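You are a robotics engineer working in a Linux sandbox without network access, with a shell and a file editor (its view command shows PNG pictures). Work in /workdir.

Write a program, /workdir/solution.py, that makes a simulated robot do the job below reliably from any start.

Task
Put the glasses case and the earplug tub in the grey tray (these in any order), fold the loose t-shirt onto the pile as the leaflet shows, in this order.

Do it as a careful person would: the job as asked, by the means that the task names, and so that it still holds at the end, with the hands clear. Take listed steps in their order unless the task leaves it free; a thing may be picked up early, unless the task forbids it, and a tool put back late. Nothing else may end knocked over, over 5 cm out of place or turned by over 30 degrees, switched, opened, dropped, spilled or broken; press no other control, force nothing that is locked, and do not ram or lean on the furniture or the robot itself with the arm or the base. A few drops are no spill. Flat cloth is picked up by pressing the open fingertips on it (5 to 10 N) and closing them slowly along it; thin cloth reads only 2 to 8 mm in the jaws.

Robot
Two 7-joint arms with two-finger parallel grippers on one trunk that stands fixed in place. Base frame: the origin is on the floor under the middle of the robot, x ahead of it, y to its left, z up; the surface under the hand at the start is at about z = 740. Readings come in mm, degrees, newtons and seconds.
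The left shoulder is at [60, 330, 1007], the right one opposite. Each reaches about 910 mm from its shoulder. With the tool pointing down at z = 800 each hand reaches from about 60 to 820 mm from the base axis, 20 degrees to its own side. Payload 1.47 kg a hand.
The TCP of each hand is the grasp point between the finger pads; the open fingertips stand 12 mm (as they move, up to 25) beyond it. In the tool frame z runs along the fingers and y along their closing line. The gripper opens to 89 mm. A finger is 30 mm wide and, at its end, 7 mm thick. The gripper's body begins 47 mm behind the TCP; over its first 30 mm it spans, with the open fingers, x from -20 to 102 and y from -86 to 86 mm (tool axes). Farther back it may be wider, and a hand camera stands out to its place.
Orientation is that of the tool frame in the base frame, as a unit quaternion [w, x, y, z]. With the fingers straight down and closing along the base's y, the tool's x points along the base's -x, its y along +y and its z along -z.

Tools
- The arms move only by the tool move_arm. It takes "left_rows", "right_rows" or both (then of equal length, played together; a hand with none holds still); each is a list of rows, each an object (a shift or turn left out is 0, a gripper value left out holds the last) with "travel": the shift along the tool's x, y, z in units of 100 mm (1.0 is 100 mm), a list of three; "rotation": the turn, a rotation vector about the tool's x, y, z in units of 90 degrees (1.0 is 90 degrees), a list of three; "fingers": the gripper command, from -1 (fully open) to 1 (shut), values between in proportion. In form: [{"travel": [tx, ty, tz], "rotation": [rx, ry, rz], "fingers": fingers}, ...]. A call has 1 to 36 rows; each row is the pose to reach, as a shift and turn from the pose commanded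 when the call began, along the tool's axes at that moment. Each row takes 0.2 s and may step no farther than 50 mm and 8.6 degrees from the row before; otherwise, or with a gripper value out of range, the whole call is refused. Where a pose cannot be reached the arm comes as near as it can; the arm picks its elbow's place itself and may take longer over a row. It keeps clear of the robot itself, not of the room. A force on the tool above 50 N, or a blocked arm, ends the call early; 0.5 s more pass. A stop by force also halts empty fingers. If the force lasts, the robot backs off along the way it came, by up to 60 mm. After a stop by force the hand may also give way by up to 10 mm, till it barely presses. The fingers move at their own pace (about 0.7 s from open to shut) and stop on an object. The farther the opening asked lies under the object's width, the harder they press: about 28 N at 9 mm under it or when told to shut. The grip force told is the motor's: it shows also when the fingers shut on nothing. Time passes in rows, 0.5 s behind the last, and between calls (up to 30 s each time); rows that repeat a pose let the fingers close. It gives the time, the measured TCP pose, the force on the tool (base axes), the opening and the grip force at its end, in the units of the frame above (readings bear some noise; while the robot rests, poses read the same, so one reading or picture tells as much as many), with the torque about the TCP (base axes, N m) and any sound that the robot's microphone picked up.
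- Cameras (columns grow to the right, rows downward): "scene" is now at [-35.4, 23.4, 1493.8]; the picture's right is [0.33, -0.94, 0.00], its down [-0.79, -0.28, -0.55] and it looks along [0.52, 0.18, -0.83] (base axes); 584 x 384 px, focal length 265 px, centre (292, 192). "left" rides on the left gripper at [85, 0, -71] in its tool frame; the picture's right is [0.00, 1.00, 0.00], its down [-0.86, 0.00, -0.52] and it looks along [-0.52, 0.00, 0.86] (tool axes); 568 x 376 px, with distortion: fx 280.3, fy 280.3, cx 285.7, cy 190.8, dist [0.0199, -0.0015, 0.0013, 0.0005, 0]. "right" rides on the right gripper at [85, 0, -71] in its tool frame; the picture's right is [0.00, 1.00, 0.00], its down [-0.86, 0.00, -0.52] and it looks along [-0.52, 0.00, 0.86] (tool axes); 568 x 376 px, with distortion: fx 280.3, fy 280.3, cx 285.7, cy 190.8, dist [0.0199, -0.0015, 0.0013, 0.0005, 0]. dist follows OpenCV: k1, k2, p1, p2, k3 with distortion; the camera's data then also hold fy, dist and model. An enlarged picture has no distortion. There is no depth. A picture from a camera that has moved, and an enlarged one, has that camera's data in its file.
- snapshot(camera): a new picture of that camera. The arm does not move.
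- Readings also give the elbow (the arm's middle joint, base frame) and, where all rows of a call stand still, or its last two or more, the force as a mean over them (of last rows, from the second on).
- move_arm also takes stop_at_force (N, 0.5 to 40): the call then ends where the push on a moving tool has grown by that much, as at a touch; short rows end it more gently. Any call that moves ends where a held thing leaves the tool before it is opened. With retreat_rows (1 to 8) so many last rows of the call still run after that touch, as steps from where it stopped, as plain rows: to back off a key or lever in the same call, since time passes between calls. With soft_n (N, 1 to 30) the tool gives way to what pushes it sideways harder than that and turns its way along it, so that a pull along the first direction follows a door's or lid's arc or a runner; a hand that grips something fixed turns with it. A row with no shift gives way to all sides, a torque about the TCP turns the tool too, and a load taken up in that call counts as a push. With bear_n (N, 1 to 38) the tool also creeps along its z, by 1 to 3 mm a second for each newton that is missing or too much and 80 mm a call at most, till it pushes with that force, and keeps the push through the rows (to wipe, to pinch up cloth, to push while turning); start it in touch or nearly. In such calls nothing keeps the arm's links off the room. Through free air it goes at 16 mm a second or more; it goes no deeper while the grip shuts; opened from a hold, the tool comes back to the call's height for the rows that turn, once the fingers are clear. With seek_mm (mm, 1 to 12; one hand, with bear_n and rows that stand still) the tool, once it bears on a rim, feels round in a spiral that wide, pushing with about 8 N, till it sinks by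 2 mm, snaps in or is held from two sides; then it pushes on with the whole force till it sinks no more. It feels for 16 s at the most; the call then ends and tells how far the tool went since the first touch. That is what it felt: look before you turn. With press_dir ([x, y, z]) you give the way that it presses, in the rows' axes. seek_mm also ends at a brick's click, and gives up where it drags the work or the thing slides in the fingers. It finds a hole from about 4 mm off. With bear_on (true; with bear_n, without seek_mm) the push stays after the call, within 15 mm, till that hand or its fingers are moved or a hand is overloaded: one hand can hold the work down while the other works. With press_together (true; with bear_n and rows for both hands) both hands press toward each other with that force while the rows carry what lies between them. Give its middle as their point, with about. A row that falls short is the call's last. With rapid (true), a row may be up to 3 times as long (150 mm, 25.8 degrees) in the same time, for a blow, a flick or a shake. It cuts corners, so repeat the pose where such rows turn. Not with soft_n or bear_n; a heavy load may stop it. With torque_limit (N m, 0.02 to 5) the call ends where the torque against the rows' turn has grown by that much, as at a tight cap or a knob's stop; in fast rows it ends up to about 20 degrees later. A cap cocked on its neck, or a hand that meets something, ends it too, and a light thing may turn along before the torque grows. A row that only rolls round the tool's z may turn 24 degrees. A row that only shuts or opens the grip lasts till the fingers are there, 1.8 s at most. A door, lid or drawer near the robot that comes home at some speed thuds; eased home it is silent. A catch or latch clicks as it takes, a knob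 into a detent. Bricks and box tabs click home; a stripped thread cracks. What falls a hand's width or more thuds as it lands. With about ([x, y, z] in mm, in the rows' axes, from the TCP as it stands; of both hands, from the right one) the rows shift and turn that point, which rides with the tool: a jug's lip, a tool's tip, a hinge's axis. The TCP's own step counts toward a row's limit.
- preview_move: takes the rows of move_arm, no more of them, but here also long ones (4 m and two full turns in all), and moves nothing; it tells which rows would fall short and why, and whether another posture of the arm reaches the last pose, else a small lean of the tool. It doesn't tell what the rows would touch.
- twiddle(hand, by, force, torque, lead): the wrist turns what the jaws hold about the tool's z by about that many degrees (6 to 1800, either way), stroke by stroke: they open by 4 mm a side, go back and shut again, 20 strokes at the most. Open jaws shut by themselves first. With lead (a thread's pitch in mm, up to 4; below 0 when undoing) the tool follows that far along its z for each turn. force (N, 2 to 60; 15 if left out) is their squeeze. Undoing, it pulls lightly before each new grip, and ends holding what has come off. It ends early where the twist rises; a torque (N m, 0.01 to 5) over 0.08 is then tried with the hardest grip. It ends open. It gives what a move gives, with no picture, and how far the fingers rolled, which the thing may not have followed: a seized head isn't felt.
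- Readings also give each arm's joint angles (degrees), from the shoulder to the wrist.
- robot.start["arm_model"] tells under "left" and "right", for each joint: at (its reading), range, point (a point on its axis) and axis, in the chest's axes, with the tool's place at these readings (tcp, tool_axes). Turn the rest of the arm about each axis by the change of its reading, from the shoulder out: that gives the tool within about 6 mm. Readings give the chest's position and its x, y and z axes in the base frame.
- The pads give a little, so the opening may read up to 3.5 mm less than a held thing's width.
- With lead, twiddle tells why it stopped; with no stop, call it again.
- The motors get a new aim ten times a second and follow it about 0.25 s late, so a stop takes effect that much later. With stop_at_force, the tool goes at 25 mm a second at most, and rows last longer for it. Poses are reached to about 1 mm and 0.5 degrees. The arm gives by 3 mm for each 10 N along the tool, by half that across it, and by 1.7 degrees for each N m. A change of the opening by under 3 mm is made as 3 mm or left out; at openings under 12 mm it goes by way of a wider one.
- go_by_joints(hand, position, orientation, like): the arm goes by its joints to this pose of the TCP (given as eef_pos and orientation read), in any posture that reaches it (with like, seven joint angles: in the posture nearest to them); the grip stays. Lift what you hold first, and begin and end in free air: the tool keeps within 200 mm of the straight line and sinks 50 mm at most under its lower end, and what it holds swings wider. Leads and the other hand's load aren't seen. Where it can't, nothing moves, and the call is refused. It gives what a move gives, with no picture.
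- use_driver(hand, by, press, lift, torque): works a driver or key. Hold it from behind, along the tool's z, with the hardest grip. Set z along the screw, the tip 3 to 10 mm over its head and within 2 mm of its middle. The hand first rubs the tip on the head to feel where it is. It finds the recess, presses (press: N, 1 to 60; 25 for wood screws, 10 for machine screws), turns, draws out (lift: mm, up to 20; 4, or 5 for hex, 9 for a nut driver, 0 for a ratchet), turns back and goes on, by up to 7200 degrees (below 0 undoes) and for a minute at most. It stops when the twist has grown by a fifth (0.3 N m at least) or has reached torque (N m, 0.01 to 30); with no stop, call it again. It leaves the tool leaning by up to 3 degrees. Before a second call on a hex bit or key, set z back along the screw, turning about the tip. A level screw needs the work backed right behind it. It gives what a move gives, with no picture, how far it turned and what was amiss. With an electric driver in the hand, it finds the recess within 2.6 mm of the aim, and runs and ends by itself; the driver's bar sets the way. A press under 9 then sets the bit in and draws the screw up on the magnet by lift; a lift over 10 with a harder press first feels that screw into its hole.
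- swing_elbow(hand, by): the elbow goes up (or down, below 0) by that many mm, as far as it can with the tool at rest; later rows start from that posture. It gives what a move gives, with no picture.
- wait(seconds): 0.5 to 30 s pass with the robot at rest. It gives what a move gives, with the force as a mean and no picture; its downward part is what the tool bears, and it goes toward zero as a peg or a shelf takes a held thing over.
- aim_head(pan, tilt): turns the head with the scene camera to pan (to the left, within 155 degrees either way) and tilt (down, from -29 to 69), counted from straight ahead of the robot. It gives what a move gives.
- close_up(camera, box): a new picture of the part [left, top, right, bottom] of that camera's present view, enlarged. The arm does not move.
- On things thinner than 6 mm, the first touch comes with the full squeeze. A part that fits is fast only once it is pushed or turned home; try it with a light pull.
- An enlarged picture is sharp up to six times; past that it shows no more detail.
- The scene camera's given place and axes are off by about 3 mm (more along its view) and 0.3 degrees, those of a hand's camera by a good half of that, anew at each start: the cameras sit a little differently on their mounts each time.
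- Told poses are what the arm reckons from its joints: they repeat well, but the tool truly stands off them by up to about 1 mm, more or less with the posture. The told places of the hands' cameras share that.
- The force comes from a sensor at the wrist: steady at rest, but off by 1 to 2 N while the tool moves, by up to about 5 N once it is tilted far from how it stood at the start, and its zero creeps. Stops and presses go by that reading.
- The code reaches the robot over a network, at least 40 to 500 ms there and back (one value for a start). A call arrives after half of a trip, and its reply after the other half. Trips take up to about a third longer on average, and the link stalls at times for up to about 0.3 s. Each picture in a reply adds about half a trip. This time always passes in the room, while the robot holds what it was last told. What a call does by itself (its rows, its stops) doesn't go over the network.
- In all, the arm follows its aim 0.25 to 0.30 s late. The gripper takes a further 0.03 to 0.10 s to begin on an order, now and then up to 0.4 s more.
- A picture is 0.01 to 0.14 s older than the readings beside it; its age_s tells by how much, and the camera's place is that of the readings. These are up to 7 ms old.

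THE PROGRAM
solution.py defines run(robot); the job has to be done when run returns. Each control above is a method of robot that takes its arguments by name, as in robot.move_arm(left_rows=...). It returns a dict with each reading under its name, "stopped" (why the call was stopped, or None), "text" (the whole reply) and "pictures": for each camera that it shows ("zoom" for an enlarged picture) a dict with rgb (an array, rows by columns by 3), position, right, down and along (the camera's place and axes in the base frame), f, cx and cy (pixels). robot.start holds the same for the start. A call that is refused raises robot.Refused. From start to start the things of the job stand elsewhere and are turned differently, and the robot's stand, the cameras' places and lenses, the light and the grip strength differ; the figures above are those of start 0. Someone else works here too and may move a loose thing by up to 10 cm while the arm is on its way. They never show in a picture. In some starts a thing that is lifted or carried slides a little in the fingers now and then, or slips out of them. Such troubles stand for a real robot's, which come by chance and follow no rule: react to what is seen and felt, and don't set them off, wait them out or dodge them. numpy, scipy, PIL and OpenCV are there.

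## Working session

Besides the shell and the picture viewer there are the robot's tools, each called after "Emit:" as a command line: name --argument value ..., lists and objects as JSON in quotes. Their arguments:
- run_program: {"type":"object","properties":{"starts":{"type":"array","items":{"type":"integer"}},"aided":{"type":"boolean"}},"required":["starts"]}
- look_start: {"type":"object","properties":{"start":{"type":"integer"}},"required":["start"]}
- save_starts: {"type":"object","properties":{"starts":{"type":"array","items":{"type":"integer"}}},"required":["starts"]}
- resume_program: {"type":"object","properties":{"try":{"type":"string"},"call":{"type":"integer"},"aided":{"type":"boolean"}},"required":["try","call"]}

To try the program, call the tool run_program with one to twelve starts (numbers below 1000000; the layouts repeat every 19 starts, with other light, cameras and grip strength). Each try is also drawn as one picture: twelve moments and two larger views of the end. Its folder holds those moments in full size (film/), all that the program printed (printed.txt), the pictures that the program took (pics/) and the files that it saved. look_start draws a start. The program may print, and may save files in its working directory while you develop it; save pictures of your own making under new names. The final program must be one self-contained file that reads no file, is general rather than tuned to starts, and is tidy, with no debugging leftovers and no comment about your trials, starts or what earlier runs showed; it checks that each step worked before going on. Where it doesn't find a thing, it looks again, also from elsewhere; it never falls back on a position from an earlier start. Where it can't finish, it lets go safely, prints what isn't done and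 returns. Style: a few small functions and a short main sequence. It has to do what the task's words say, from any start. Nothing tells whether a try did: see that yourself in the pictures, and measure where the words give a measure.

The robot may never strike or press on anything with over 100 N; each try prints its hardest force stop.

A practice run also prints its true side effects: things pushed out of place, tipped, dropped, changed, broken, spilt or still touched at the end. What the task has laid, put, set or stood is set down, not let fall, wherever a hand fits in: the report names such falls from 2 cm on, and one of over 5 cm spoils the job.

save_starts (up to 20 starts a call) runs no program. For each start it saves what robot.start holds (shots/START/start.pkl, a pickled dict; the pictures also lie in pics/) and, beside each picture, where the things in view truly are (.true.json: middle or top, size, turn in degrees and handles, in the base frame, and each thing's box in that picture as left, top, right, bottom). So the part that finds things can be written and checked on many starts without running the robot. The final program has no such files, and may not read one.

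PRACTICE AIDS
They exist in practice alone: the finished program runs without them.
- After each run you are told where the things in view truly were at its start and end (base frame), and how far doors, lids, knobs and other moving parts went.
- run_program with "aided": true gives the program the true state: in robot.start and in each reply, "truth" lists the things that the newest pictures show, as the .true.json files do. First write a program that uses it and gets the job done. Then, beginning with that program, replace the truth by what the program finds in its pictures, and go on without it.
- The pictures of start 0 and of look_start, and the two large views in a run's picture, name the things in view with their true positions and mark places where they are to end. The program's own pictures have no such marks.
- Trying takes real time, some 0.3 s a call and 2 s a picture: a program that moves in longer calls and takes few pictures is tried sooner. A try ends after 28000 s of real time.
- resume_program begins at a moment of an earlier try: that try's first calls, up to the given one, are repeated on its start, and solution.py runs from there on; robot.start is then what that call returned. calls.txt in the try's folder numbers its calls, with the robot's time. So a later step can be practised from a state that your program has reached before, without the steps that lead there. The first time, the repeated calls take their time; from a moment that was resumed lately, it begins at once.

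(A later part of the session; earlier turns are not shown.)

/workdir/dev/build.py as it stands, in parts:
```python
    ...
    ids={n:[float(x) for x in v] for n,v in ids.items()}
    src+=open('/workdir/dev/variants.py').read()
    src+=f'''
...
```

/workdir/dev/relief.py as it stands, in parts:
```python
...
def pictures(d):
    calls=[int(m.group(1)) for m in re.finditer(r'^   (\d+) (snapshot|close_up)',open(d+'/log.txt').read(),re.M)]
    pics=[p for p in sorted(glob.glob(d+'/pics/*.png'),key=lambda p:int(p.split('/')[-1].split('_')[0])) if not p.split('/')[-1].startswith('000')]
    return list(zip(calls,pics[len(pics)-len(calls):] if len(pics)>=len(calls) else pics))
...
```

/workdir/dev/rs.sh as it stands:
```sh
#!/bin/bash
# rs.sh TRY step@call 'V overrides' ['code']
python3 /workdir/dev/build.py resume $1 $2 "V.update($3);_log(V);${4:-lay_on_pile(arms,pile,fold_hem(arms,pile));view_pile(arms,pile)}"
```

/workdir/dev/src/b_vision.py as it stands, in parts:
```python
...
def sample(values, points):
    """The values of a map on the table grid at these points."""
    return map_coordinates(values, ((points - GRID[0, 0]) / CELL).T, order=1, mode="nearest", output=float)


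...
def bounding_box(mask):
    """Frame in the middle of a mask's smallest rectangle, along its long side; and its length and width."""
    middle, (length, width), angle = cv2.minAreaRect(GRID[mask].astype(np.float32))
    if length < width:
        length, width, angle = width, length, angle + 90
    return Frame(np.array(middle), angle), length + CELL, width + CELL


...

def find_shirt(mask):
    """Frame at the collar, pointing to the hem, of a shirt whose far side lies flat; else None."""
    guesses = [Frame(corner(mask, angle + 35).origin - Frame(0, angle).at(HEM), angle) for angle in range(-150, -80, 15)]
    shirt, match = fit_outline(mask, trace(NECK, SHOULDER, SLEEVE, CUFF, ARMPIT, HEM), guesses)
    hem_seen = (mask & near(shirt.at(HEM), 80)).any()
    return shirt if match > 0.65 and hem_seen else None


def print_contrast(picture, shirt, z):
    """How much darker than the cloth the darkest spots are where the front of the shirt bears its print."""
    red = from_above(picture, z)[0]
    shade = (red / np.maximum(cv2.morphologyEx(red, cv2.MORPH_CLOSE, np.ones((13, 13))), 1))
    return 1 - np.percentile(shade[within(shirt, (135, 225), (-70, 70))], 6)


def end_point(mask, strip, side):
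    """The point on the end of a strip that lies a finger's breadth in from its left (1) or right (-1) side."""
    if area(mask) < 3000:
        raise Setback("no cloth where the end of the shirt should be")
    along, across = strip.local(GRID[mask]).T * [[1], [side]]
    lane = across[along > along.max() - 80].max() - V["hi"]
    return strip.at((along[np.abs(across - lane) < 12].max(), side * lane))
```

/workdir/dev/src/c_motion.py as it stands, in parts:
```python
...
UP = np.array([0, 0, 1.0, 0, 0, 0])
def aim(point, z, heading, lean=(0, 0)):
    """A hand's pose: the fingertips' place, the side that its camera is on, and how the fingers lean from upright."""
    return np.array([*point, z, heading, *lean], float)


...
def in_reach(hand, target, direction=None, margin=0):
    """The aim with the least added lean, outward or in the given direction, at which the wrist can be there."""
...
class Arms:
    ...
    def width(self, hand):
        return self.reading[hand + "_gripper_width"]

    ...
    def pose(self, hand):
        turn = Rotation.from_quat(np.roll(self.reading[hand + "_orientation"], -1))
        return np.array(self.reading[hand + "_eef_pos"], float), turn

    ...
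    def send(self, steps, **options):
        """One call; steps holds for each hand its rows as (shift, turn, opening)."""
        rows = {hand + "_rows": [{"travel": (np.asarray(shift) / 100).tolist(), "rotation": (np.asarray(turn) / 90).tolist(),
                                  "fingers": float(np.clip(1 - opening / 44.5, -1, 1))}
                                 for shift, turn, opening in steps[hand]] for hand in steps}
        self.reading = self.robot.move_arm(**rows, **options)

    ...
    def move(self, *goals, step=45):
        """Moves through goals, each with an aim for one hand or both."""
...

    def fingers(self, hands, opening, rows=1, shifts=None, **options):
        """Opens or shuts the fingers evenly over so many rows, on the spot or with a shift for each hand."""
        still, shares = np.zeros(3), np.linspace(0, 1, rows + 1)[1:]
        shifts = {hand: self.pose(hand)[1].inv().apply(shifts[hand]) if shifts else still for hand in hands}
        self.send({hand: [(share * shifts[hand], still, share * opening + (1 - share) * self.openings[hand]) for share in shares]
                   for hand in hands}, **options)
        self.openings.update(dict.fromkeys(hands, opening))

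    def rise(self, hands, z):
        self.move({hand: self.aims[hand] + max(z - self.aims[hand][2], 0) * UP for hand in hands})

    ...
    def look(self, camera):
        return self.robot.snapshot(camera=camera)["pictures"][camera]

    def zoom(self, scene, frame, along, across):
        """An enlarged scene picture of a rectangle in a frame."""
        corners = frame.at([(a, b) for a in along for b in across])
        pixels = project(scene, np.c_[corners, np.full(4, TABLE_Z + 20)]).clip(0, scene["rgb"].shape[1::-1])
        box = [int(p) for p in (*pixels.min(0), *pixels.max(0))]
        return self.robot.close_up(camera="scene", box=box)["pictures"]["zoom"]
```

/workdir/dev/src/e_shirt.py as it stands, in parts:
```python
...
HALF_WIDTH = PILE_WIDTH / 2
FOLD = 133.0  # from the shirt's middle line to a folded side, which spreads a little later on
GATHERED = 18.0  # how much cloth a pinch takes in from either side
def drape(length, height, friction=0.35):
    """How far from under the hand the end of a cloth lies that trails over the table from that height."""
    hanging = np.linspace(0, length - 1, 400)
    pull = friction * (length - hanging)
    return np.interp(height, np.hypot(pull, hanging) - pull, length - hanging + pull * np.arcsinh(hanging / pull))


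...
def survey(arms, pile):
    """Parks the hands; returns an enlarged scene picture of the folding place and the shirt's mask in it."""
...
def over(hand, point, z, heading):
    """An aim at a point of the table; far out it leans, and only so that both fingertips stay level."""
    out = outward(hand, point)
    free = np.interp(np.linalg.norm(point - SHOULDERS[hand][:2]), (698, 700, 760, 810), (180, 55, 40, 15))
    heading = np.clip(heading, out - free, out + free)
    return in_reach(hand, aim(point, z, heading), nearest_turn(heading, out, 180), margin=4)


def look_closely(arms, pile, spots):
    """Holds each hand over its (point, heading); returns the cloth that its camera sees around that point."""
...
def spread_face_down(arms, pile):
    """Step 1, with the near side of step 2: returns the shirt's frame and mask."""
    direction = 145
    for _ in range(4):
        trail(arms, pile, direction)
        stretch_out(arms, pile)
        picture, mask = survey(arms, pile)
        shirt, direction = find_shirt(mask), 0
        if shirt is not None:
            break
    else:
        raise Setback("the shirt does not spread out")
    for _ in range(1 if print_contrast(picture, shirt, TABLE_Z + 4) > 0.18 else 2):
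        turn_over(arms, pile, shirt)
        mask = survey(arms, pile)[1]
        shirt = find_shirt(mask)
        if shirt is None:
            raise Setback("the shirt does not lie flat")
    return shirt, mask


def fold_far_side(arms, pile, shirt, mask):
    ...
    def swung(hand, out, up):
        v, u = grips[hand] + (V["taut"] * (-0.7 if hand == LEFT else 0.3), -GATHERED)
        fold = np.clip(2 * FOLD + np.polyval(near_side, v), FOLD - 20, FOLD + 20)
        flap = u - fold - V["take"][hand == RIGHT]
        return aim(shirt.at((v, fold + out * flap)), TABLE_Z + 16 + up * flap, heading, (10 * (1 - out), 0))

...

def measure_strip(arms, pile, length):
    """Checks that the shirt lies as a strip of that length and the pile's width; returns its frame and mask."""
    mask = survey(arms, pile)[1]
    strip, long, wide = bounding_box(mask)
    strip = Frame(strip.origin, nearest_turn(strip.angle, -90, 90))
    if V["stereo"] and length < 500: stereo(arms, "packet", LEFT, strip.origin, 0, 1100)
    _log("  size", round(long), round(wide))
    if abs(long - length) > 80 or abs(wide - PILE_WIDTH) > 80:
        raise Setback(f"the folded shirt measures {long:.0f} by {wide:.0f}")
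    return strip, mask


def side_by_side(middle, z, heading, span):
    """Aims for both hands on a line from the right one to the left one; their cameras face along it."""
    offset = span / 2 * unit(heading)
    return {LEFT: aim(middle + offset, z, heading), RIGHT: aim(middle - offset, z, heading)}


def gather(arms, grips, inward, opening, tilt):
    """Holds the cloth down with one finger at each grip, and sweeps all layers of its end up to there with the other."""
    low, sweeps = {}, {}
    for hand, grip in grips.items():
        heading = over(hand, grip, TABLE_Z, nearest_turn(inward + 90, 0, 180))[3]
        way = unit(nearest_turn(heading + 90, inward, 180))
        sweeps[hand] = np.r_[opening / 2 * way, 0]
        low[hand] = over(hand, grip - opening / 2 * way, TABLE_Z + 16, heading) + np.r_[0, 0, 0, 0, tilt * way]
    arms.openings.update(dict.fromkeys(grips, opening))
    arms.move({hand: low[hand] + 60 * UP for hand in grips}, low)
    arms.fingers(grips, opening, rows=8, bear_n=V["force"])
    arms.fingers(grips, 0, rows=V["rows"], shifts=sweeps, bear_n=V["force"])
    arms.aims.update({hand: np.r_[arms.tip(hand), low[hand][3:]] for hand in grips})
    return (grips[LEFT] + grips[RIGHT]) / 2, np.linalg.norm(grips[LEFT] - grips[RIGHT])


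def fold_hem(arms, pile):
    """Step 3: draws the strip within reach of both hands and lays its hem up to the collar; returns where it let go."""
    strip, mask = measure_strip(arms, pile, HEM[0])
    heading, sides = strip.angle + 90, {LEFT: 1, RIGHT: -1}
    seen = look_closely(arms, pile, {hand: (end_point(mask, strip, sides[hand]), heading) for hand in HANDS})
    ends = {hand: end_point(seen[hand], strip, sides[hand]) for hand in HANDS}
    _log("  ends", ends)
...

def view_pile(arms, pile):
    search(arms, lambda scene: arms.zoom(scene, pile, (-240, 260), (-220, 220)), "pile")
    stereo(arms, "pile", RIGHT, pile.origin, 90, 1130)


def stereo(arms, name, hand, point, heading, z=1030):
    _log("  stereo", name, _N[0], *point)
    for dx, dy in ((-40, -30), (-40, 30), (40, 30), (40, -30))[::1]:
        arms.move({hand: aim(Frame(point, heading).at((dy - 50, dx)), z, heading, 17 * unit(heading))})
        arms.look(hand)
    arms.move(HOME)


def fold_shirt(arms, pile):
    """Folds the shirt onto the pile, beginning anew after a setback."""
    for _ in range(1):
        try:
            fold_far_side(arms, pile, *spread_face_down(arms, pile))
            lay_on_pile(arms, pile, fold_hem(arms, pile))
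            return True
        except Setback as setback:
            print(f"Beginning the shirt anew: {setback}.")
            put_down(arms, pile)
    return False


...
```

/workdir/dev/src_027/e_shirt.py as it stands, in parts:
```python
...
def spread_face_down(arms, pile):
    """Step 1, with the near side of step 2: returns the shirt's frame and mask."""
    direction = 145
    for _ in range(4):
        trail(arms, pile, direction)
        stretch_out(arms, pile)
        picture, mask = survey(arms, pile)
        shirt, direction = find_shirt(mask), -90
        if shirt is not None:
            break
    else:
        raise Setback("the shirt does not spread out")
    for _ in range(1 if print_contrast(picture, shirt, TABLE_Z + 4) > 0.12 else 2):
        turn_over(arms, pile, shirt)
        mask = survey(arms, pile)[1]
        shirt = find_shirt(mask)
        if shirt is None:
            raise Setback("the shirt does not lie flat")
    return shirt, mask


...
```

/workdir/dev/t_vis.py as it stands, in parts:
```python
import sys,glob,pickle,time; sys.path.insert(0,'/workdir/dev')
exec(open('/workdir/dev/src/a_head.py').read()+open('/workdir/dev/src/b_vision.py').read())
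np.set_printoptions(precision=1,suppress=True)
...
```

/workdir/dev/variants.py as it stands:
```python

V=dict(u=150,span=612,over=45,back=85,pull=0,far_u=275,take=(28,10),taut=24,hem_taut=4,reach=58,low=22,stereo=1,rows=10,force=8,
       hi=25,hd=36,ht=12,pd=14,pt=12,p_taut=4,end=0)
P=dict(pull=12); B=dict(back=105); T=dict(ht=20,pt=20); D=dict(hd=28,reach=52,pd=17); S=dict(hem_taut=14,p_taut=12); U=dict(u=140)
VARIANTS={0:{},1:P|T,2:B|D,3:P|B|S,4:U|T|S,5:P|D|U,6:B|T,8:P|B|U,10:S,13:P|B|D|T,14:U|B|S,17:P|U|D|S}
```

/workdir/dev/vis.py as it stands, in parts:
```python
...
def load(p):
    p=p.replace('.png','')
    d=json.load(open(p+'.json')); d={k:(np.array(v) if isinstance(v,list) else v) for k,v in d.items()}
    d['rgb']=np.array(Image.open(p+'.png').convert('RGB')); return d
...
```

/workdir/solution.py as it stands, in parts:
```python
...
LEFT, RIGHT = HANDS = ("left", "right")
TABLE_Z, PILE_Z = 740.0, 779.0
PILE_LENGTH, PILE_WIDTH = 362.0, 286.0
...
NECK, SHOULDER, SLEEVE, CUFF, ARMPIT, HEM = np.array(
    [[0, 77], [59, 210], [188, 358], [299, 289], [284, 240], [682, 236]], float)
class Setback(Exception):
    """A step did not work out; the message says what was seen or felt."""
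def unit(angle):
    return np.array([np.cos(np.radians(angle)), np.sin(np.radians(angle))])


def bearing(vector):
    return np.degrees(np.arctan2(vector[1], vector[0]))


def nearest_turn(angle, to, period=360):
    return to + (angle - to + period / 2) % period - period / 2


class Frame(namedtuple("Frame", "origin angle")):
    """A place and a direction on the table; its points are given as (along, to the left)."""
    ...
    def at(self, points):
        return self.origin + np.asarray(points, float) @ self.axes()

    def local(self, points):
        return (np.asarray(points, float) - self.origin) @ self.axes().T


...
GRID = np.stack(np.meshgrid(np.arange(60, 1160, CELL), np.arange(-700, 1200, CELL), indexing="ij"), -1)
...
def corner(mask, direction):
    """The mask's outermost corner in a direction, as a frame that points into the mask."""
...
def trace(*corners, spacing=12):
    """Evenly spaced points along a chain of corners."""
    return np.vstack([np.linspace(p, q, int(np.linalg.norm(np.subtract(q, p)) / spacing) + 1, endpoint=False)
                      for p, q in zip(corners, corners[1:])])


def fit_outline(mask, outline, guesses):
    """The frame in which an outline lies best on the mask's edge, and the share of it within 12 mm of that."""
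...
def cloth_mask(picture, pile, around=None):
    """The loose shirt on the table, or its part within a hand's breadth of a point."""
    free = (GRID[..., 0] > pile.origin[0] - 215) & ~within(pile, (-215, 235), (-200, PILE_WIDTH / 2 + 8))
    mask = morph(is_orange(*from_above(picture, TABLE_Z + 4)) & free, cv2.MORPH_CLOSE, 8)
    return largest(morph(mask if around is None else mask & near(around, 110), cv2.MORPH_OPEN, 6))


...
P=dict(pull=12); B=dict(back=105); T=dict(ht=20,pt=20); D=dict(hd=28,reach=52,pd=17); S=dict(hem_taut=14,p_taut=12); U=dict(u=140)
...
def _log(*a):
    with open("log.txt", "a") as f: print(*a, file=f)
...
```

View /tmp/a.png

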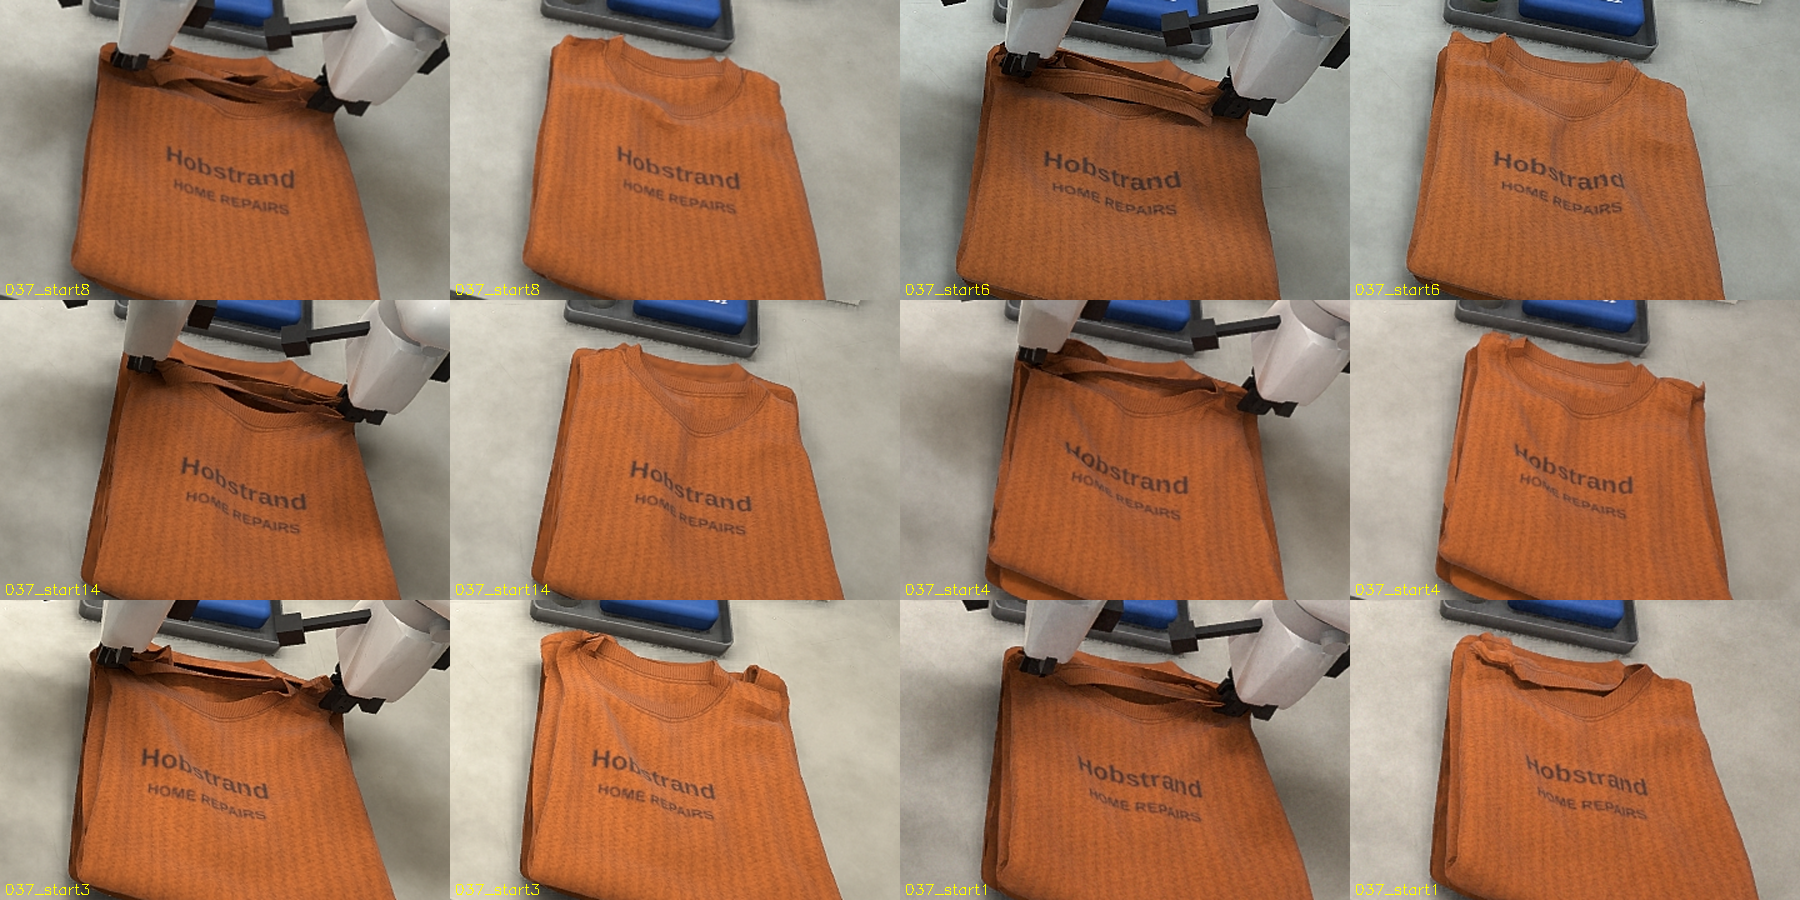

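```bash
cd /workdir; grep -h 'near_side' runs/037_start*/log.txt | cut -c1-40 | tr '\n' ' '; cat > /tmp/fs.py <<'E'
import sys,glob,re,pickle,ast; sys.path.insert(0,'/workdir/dev'); sys.path.insert(0,'/workdir')
from vis import load
from relief import pictures
import solution as S, numpy as np, os
from solution import *
cache='/tmp/masks.pkl'; D=pickle.load(open(cache,'rb')) if os.path.exists(cache) else {}
for d in sorted(glob.glob('/workdir/runs/02[789]*')+glob.glob('/workdir/runs/030*')+glob.glob('/workdir/runs/037*')):
    log=open(d+'/log.txt').read(); P=dict(pictures(d)); px,py=next(v['frames'][0][0] for v in pickle.load(open(d+'/steps.pkl','rb')).values() if v['frames'])
    for m in re.finditer(r'   (\d+) close_up scene\n      truth (\{.*\})\n(?:   \d+ .*\n)*  = find_shirt (.*)',log):
        k=(d.split('/')[-1],int(m.group(1)))
        if k in D or k[1] not in P: continue
        D[k]=(np.packbits(cloth_mask(load(P[k[1]]),Frame(np.array([px,py]),0))),ast.literal_eval(m.group(2)),m.group(3))
pickle.dump(D,open(cache,'wb'))
out=np.vstack([trace(NECK*(1,-1),(22,-30),(22,30),NECK,SHOULDER,(3*SHOULDER+SLEEVE)/4),trace((7*ARMPIT+HEM)/8,HEM)])
res=[]
for k,(b,t,old) in D.items():
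    m=np.unpackbits(b)[:GRID[...,0].size].reshape(GRID.shape[:2])>0
    gs=[Frame(corner(m,a+35).origin-Frame(0,a).at(HEM),a) for a in range(-150,-80,15)]
    f,q=fit_outline(m,out,gs); err=np.linalg.norm(f.at((22,0))-t['neck'][:2]); hem=min(np.linalg.norm(f.at(HEM)-c[:2]) for c in t['own_corners'][:2])
    res.append((round(q,2),k,round(err),round(hem),old[:4]))
print(len(res))
for r in sorted(res):
    if r[0]<0.85 or r[2]>30 or r[3]>45 or r[4]=='None': print(r)
E
python3 /tmp/fs.py
```

```text
  near_side [-156. -156.] {'left': array   near_side [-143. -192.] {'left': array   near_side [-133. -147.] {'left': array   near_side [-138. -169.] {'left': array   near_side [-115. -132.] {'left': array   near_side [-141. -149.] {'left': array   near_side [-151. -163.] {'left': array   near_side [-131. -166.] {'left': array   near_side [-125. -134.] {'left': array   near_side [-135. -142.] {'left': array   near_side [-118. -139.] {'left': array 71
(np.float64(0.45), ('037_start0', 225), 419, 586, 'None')
(np.float64(0.48), ('037_start0', 155), 193, 124, 'None')
(np.float64(0.66), ('029_start0', 159), 108, 132, 'None')
(np.float64(0.66), ('029_start8', 158), 124, 114, 'None')
(np.float64(0.67), ('037_start0', 191), 92, 93, 'None')
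(np.float64(0.72), ('029_start6', 157), 83, 144, 'None')
(np.float64(0.75), ('029_start4', 159), 114, 113, 'None')
(np.float64(0.77), ('029_start0', 120), 7, 47, 'F([6')
(np.float64(0.78), ('037_start0', 121), 8, 33, 'None')
(np.float64(0.8), ('029_start2', 123), 17, 43, 'F([7')
(np.float64(0.8), ('030_start14', 155), 63, 104, 'F([4')
(np.float64(0.81), ('029_start3', 120), 4, 37, 'F([6')
(np.float64(0.81), ('037_start5', 120), 4, 46, 'F([6')
(np.float64(0.83), ('029_start6', 120), 9, 46, 'F([6')
(np.float64(0.83), ('030_start0', 120), 6, 38, 'F([6')
(np.float64(0.83), ('037_start8', 120), 5, 47, 'F([6')
(np.float64(0.84), ('029_start14', 121), 19, 33, 'F([6')
(np.float64(0.84), ('030_start4', 120), 18, 47, 'F([6')
(np.float64(0.84), ('030_start6', 125), 10, 56, 'F([7')
(np.float64(0.84), ('037_start13', 118), 4, 19, 'F([6')
(np.float64(0.84), ('037_start2', 123), 16, 36, 'F([7')
(np.float64(0.86), ('030_start8', 150), 10, 122, 'F([4')
(np.float64(0.88), ('029_start17', 120), 20, 46, 'F([6')
(np.float64(0.89), ('030_start8', 120), 6, 50, 'F([6')
(np.float64(0.94), ('030_start0', 139), 16, 57, 'F([4')
(np.float64(0.95), ('029_start13', 118), 6, 49, 'F([7')
(np.float64(0.97), ('030_start13', 119), 6, 48, 'F([7')
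(np.float64(0.97), ('030_start2', 119), 16, 48, 'F([7')
(np.float64(0.97), ('037_start1', 140), 6, 68, 'F([4')
(np.float64(1.0), ('037_start13', 140), 3, 46, 'F([4')
```

```bash
cd /workdir; cat >> /tmp/fs.py <<'E'
print('----')
top_=trace(NECK*(1,-1),(22,-30),(22,30),NECK,SHOULDER,(3*SHOULDER+SLEEVE)/4); res=[]
for k,(b,t,old) in D.items():
    m=np.unpackbits(b)[:GRID[...,0].size].reshape(GRID.shape[:2])>0
    gs=[Frame(corner(m,a+35).origin-Frame(0,a).at(HEM),a) for a in range(-150,-80,15)]
    f,q=fit_outline(m,out,gs); err=np.linalg.norm(f.at((22,0))-t['neck'][:2]); hem=min(np.linalg.norm(f.at(HEM)-c[:2]) for c in t['own_corners'][:2])
    inside=m.astype(np.uint8); depth=2*(cv2.distanceTransform(inside,cv2.DIST_L2,5)-cv2.distanceTransform(1-inside,cv2.DIST_L2,5))
    g=np.abs(sample(depth,f.at(out))); f2,q2=fit_outline(m,top_,[f]); g2=np.abs(sample(depth,f2.at(top_)))
    hemgap=np.linalg.norm(corner(m,f.angle+35).origin-f.at(HEM))
    res.append((round(float(np.mean(g<25)),2),round(float(g2.mean()),1),round(float(np.linalg.norm(f2.origin-f.origin))),round(f2.angle-f.angle),round(hemgap),k,round(err),round(hem)))
for r in sorted(res):
    if r[0]<0.93 or r[1]>4 or r[-2]>30 or r[4]>60: print(r)
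E
python3 /tmp/fs.py | sed -n '/----/,$p'
```

```text
----
(0.62, 13.0, 1, 4, 214, ('037_start0', 225), 419, 586)
(0.64, 11.3, 15, -22, 119, ('037_start0', 155), 193, 124)
(0.77, 8.2, 125, -33, 93, ('037_start0', 191), 92, 93)
(0.78, 7.0, 125, -26, 57, ('029_start0', 159), 108, 132)
(0.83, 5.4, 105, -25, 58, ('029_start6', 157), 83, 144)
(0.84, 5.1, 77, -20, 62, ('029_start4', 159), 114, 113)
(0.86, 7.5, 76, -20, 29, ('029_start8', 158), 124, 114)
(0.88, 4.6, 7, -5, 46, ('029_start0', 120), 7, 47)
(0.89, 4.8, 11, -5, 34, ('037_start0', 121), 8, 33)
(0.94, 2.3, 62, -12, 43, ('030_start14', 155), 63, 104)
(0.95, 3.4, 12, -2, 72, ('030_start8', 150), 10, 122)
(0.97, 4.4, 7, -4, 34, ('030_start0', 120), 6, 38)
(0.98, 4.1, 5, -3, 38, ('029_start10', 122), 1, 41)
(0.98, 4.2, 5, -4, 40, ('037_start8', 120), 5, 47)
(1.0, 4.1, 7, -4, 32, ('029_start3', 120), 4, 37)
(1.0, 4.4, 7, -4, 23, ('037_start13', 118), 4, 19)
(1.0, 4.4, 8, -3, 22, ('030_start1', 121), 1, 19)
(1.0, 4.6, 8, -4, 20, ('037_start10', 121), 1, 15)
(1.0, 4.9, 11, 0, 28, ('037_start17', 121), 20, 32)
```

```bash
cd /workdir; cp -r dev/src dev/src_037; python3 - <<'E'
p='dev/src/b_vision.py'; s=open(p).read()
a=s.index('def find_shirt'); b=s.index('def print_contrast')
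s=s[:a]+'''def find_shirt(mask):
    """Frame at the collar, pointing to the hem, of a shirt whose collar and far side lie flat; else None."""
    top = trace(NECK * (1, -1), (22, -30), (22, 30), NECK, SHOULDER, (3 * SHOULDER + SLEEVE) / 4)
    guesses = [Frame(corner(mask, angle + 35).origin - Frame(0, angle).at(HEM), angle) for angle in range(-150, -80, 15)]
    shirt, match = fit_outline(mask, np.vstack([top, trace((7 * ARMPIT + HEM) / 8, HEM)]), guesses)
    collar_miss = np.linalg.norm(fit_outline(mask, top, [shirt])[0].origin - shirt.origin)
    hem_miss = np.linalg.norm(corner(mask, shirt.angle + 35).origin - shirt.at(HEM))
    return shirt if match > 0.65 and collar_miss < 30 and hem_miss < 70 else None


'''+s[b:]
open(p,'w').write(s)
p='dev/src/e_shirt.py'; s=open(p).read()
s=s.replace("shirt, direction = find_shirt(mask), 0","shirt, direction = find_shirt(mask), -90")
s=s.replace("FOLD = 133.0","FOLD = 126.0").replace("FOLD - 20, FOLD + 20)","FOLD - 40, FOLD + 15)")
a=s.index('def measure_strip'); b=s.index('def view_pile')
new='''def measure_strip(arms, pile, length):
    """Checks that the shirt lies as a strip of that length and the pile's width; returns its frame and mask."""
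    mask = survey(arms, pile)[1]
    strip, long, wide = bounding_box(mask)
    strip = Frame(strip.origin, nearest_turn(strip.angle, -90, 90))
    _log("  size", round(long), round(wide))
    if abs(long - length) > 80 or abs(wide - PILE_WIDTH) > 80:
        raise Setback(f"the folded shirt measures {long:.0f} by {wide:.0f}")
    return strip, mask


def side_by_side(middle, z, heading, span):
    """Aims for both hands on a line from the right one to the left one; their cameras face along it."""
    offset = span / 2 * unit(heading)
    return {LEFT: aim(middle + offset, z, heading), RIGHT: aim(middle - offset, z, heading)}


def gather(arms, grips, inward, opening, tilt):
    """Holds the cloth down with one finger at each grip, and sweeps all layers of its end up to there with the other."""
    way = unit(inward)
    low = {hand: aim(grips[hand] - opening / 2 * way, TABLE_Z + 16, inward + 90 * np.sign(-way[1]), tilt * way) for hand in HANDS}
    arms.openings.update(dict.fromkeys(HANDS, opening))
    arms.move({hand: low[hand] + 60 * UP for hand in HANDS}, low)
    arms.fingers(HANDS, opening, rows=8, bear_n=V["force"])
    arms.fingers(HANDS, 0, rows=V["rows"], shift=opening / 2 * way, bear_n=V["force"])


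def comb_out(arms, direction, comb, height):
    """Lets go of an end that was laid in a direction, and strokes what was gathered there on with the rear fingers."""
    way = unit(direction)
    arms.fingers(HANDS, 40, rows=3, shift=20 * way)
    arms.move(*[{hand: arms.aims[hand] + [*(on * way), up, 0, 0, 0] for hand in HANDS}
                for on, up in ((comb, height), (comb + 10, 50))], step=12)
    arms.rise(HANDS, TABLE_Z + 150)


def fold_hem(arms, pile):
    """Step 3: draws the strip within reach of both hands and lays its hem up to the collar; returns that one's frame."""
    strip, mask = measure_strip(arms, pile, HEM[0])
    heading, sides = strip.angle + 90, {LEFT: 1, RIGHT: -1}
    seen = look_closely(arms, pile, {hand: (end_point(mask, strip, sides[hand]), heading) for hand in HANDS})
    grips = {hand: end_point(seen[hand], strip, sides[hand]) - V["hd"] * unit(strip.angle) for hand in HANDS}
    _log("  ends", grips)
    gather(arms, grips, strip.angle + 180, V["hd"] + 14, V["ht"])
    span = np.linalg.norm(grips[LEFT] - grips[RIGHT]) + V["hem_taut"]
    goal = np.array([max(441, pile.origin[0] - 32), 285])
    arms.move(side_by_side((grips[LEFT] + grips[RIGHT]) / 2, TABLE_Z + 90, heading, span),
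              *[side_by_side(goal - (0, v), TABLE_Z + h, 0, span) for v, h in ((585, 220), (335, 310))], step=35)
    cloth = GRID[cloth_mask(arms.look(LEFT), pile)]
    shoulders = cloth[cloth[:, 1] > cloth[:, 1].max() - 90, 0]
    collar = np.array([(shoulders.min() + shoulders.max()) / 2, cloth[:, 1].max()])
    _log("  collar", collar - goal, np.ptp(shoulders), span)
    collar = Frame(collar, bearing(goal - (0, 450) - collar))
    arms.move(*[side_by_side(collar.at((V["reach"] + back, 0)), TABLE_Z + h, collar.angle + 90, span)
                for back, h in ((170, 265), (85, 165), (45, 80), (30, 34), (0, 25))], step=35)
    comb_out(arms, collar.angle + 180, *V["hcomb"])
    return collar, min(span, np.ptp(shoulders) - 50)


def lift_packet(arms, collar, span):
    """Takes the packet by its shoulders and the hem on them, until both hands hold that many layers; returns their distance."""
    def held(v, h):
        return side_by_side(collar.at((V["reach"] + V["pd"] + v, 0)), TABLE_Z + h, collar.angle + 90, span)

    for _ in range(3):
        gather(arms, {hand: grip[:2] for hand, grip in held(0, 0).items()}, collar.angle, V["reach"] + V["pd"] + 2, V["pt"])
        _log("  first", arms.width(LEFT), arms.width(RIGHT))
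        arms.move(held(15, 100), held(70, 190), step=25)
        _log("  lifted", arms.width(LEFT), arms.width(RIGHT))
        if min(map(arms.width, HANDS)) > 5.3:
            return span
        arms.move(held(15, 100), held(-5, 25), step=25)
        comb_out(arms, collar.angle + 180, 10, 15)
        span -= 14
    raise Setback("the hands do not get hold of all layers")


def lay_on_pile(arms, pile, collar, span):
    """Step 4: lifts the packet and draws it onto the pile over the near end, which turns it over."""
    mask = survey(arms, pile)[1]
    along, across = collar.local(GRID[mask]).T
    _log("  size", round(np.ptp(along)), round(np.ptp(across)))
    if V["stereo"]: stereo(arms, "packet", LEFT, collar.at((180, 0)), 0, 1100)
    span = lift_packet(arms, collar, span) + V["p_taut"]
    hanging, end = 282, V["end"] - 180
    arms.move(*[side_by_side(collar.at((v, 0)), TABLE_Z + h, collar.angle + 90, span) for v, h in ((190, 265), (280, hanging + 100))], step=35)
    _log("  hanging", hanging, span, arms.width(LEFT), arms.width(RIGHT))

    def laying(x, h):
        return side_by_side(pile.at((end + x, 0)), PILE_Z + h, pile.angle + 90, span)

    arms.move(side_by_side(pile.at((-90, 130)), PILE_Z + hanging + 55, 55, span), laying(-30, hanging + 45), step=30)
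    arms.zoom(arms.look("scene"), pile, (-240, 260), (-200, 200))
    arms.move(laying(-30, hanging - 25), *[laying(drape(hanging, h, 0.6) - 25, h) for h in hanging * np.array([0.85, 0.7, 0.5, 0.3, 0.12])],
              laying(hanging + V["drag"], V["low"]), step=20)
    arms.zoom(arms.look("scene"), pile, (-240, 260), (-200, 200))
    comb_out(arms, pile.angle, *V["pcomb"])


'''
s=s[:a]+new+s[b:]
s=s.replace("lay_on_pile(arms, pile, fold_hem(arms, pile))","lay_on_pile(arms, pile, *fold_hem(arms, pile))")
open(p,'w').write(s)
p='dev/src/c_motion.py'; s=open(p).read()
a=s.index('    def fingers'); b=s.index('    def rise')
s=s[:a]+'''    def fingers(self, hands, opening, rows=1, shift=(0, 0), **options):
        """Opens or shuts the fingers evenly over so many rows, on the spot or with a level shift."""
        shares = np.linspace(0, 1, rows + 1)[1:]
        self.send({hand: [(self.pose(hand)[1].inv().apply(share * np.r_[shift, 0]), np.zeros(3),
                           share * opening + (1 - share) * self.openings[hand]) for share in shares] for hand in hands}, **options)
        self.openings.update(dict.fromkeys(hands, opening))
        self.aims.update({hand: self.aims[hand] + np.r_[shift, 0, 0, 0, 0] for hand in hands})

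'''+s[b:]
open(p,'w').write(s)
open('dev/variants.py','w').write('''
V=dict(u=142,span=612,over=45,back=108,pull=6,far_u=275,take=(28,10),taut=24,hem_taut=8,reach=66,low=22,stereo=1,rows=10,force=8,
       hi=25,hd=34,ht=12,pd=12,pt=12,p_taut=6,end=0,drag=0,hcomb=(30,8),pcomb=(30,8))
L=dict(hcomb=(50,5),pcomb=(50,5)); S=dict(hcomb=(12,15),pcomb=(12,15)); H=dict(hcomb=(50,14),pcomb=(50,14)); F=dict(force=12); D=dict(drag=12,end=-5); R=dict(reach=74,pd=8)
VARIANTS={0:{},1:L,2:S|D,3:H|F,4:R|F,5:L|R,6:H|D,8:S|R,10:D|F,13:L|F|D,14:H|R,17:S|F}
''')
E
sed -i "s/lay_on_pile(arms,pile,fold_hem/lay_on_pile(arms,pile,*fold_hem/" dev/rs.sh
sed -i "s/w=re.findall(r'n1\[0-4\].*; t=re/w=re.findall(r'(?:first|lifted) (\\\\S+ \\\\S+)',log); t=re/" dev/exp.py; grep -n "w=re" dev/exp.py
python3 dev/build.py dev; python3 - <<'E'
import sys,pickle; sys.path.insert(0,'/workdir')
import solution as S, numpy as np
from solution import *
D=pickle.load(open('/tmp/masks.pkl','rb'))
for k,(b,t,old) in D.items():
    m=np.unpackbits(b)[:GRID[...,0].size].reshape(GRID.shape[:2])>0
    f=find_shirt(m)
    if (f is None)!=(old[:4]=='None'): print(k,old,f)
for g,y in ((441,285),(520,285)):
    for h,dx in ((LEFT,108),(RIGHT,-108)): print(h,in_reach(h,aim((g+dx,y+15-38),756,0,(0,-12))))
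E
rm -f log.txt steps.pkl
```

```text
29:    w=re.findall(r'(?:first|lifted) (\S+ \S+)',log); t=re.findall(r"truth (.*)",log)
943 lines
('030_start14', 155) F([416. 728.],-82.4) None
('030_start8', 150) F([424. 714.],-80.9) None
('037_start0', 121) None Frame(origin=array([706., 654.]), angle=np.float64(-139.78848288149402))
left [549. 262. 756.   0.   0. -12.]
right [333. 262. 756.   0.   1. -10.]
left [628. 262. 756.   0.   0. -12.]
right [412. 262. 756.   0.   4.  -4.]
```

```bash
cd /workdir; ls; ls dev dev/src; wc -l dev/src/*; cat dev/variants.py
```

```text
dev
pics
runs
shots
solution.py
start0
dev:
build.py
collar.py
exp.py
hand.py
kin.py
lg.py
lib0.py
pics.py
relief.py
rs.sh
src
src_027
src_028
src_029
src_030
src_037
stages.py
t_vis.py
tops.py
variants.py
vis.py
widths.py
zooms.py

dev/src:
a_head.py
b_vision.py
c_motion.py
d_tray.py
e_shirt.py
z_dev.py
   51 dev/src/a_head.py
  217 dev/src/b_vision.py
  186 dev/src/c_motion.py
   93 dev/src/d_tray.py
  310 dev/src/e_shirt.py
   76 dev/src/z_dev.py
  933 total

V=dict(u=142,span=612,over=45,back=108,pull=6,far_u=275,take=(28,10),taut=24,hem_taut=8,reach=66,low=22,stereo=1,rows=10,force=8,
       hi=25,hd=34,ht=12,pd=12,pt=12,p_taut=6,end=0,drag=0,hcomb=(30,8),pcomb=(30,8))
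L=dict(hcomb=(50,5),pcomb=(50,5)); S=dict(hcomb=(12,15),pcomb=(12,15)); H=dict(hcomb=(50,14),pcomb=(50,14)); F=dict(force=12); D=dict(drag=12,end=-5); R=dict(reach=74,pd=8)
VARIANTS={0:{},1:L,2:S|D,3:H|F,4:R|F,5:L|R,6:H|D,8:S|R,10:D|F,13:L|F|D,14:H|R,17:S|F}
```

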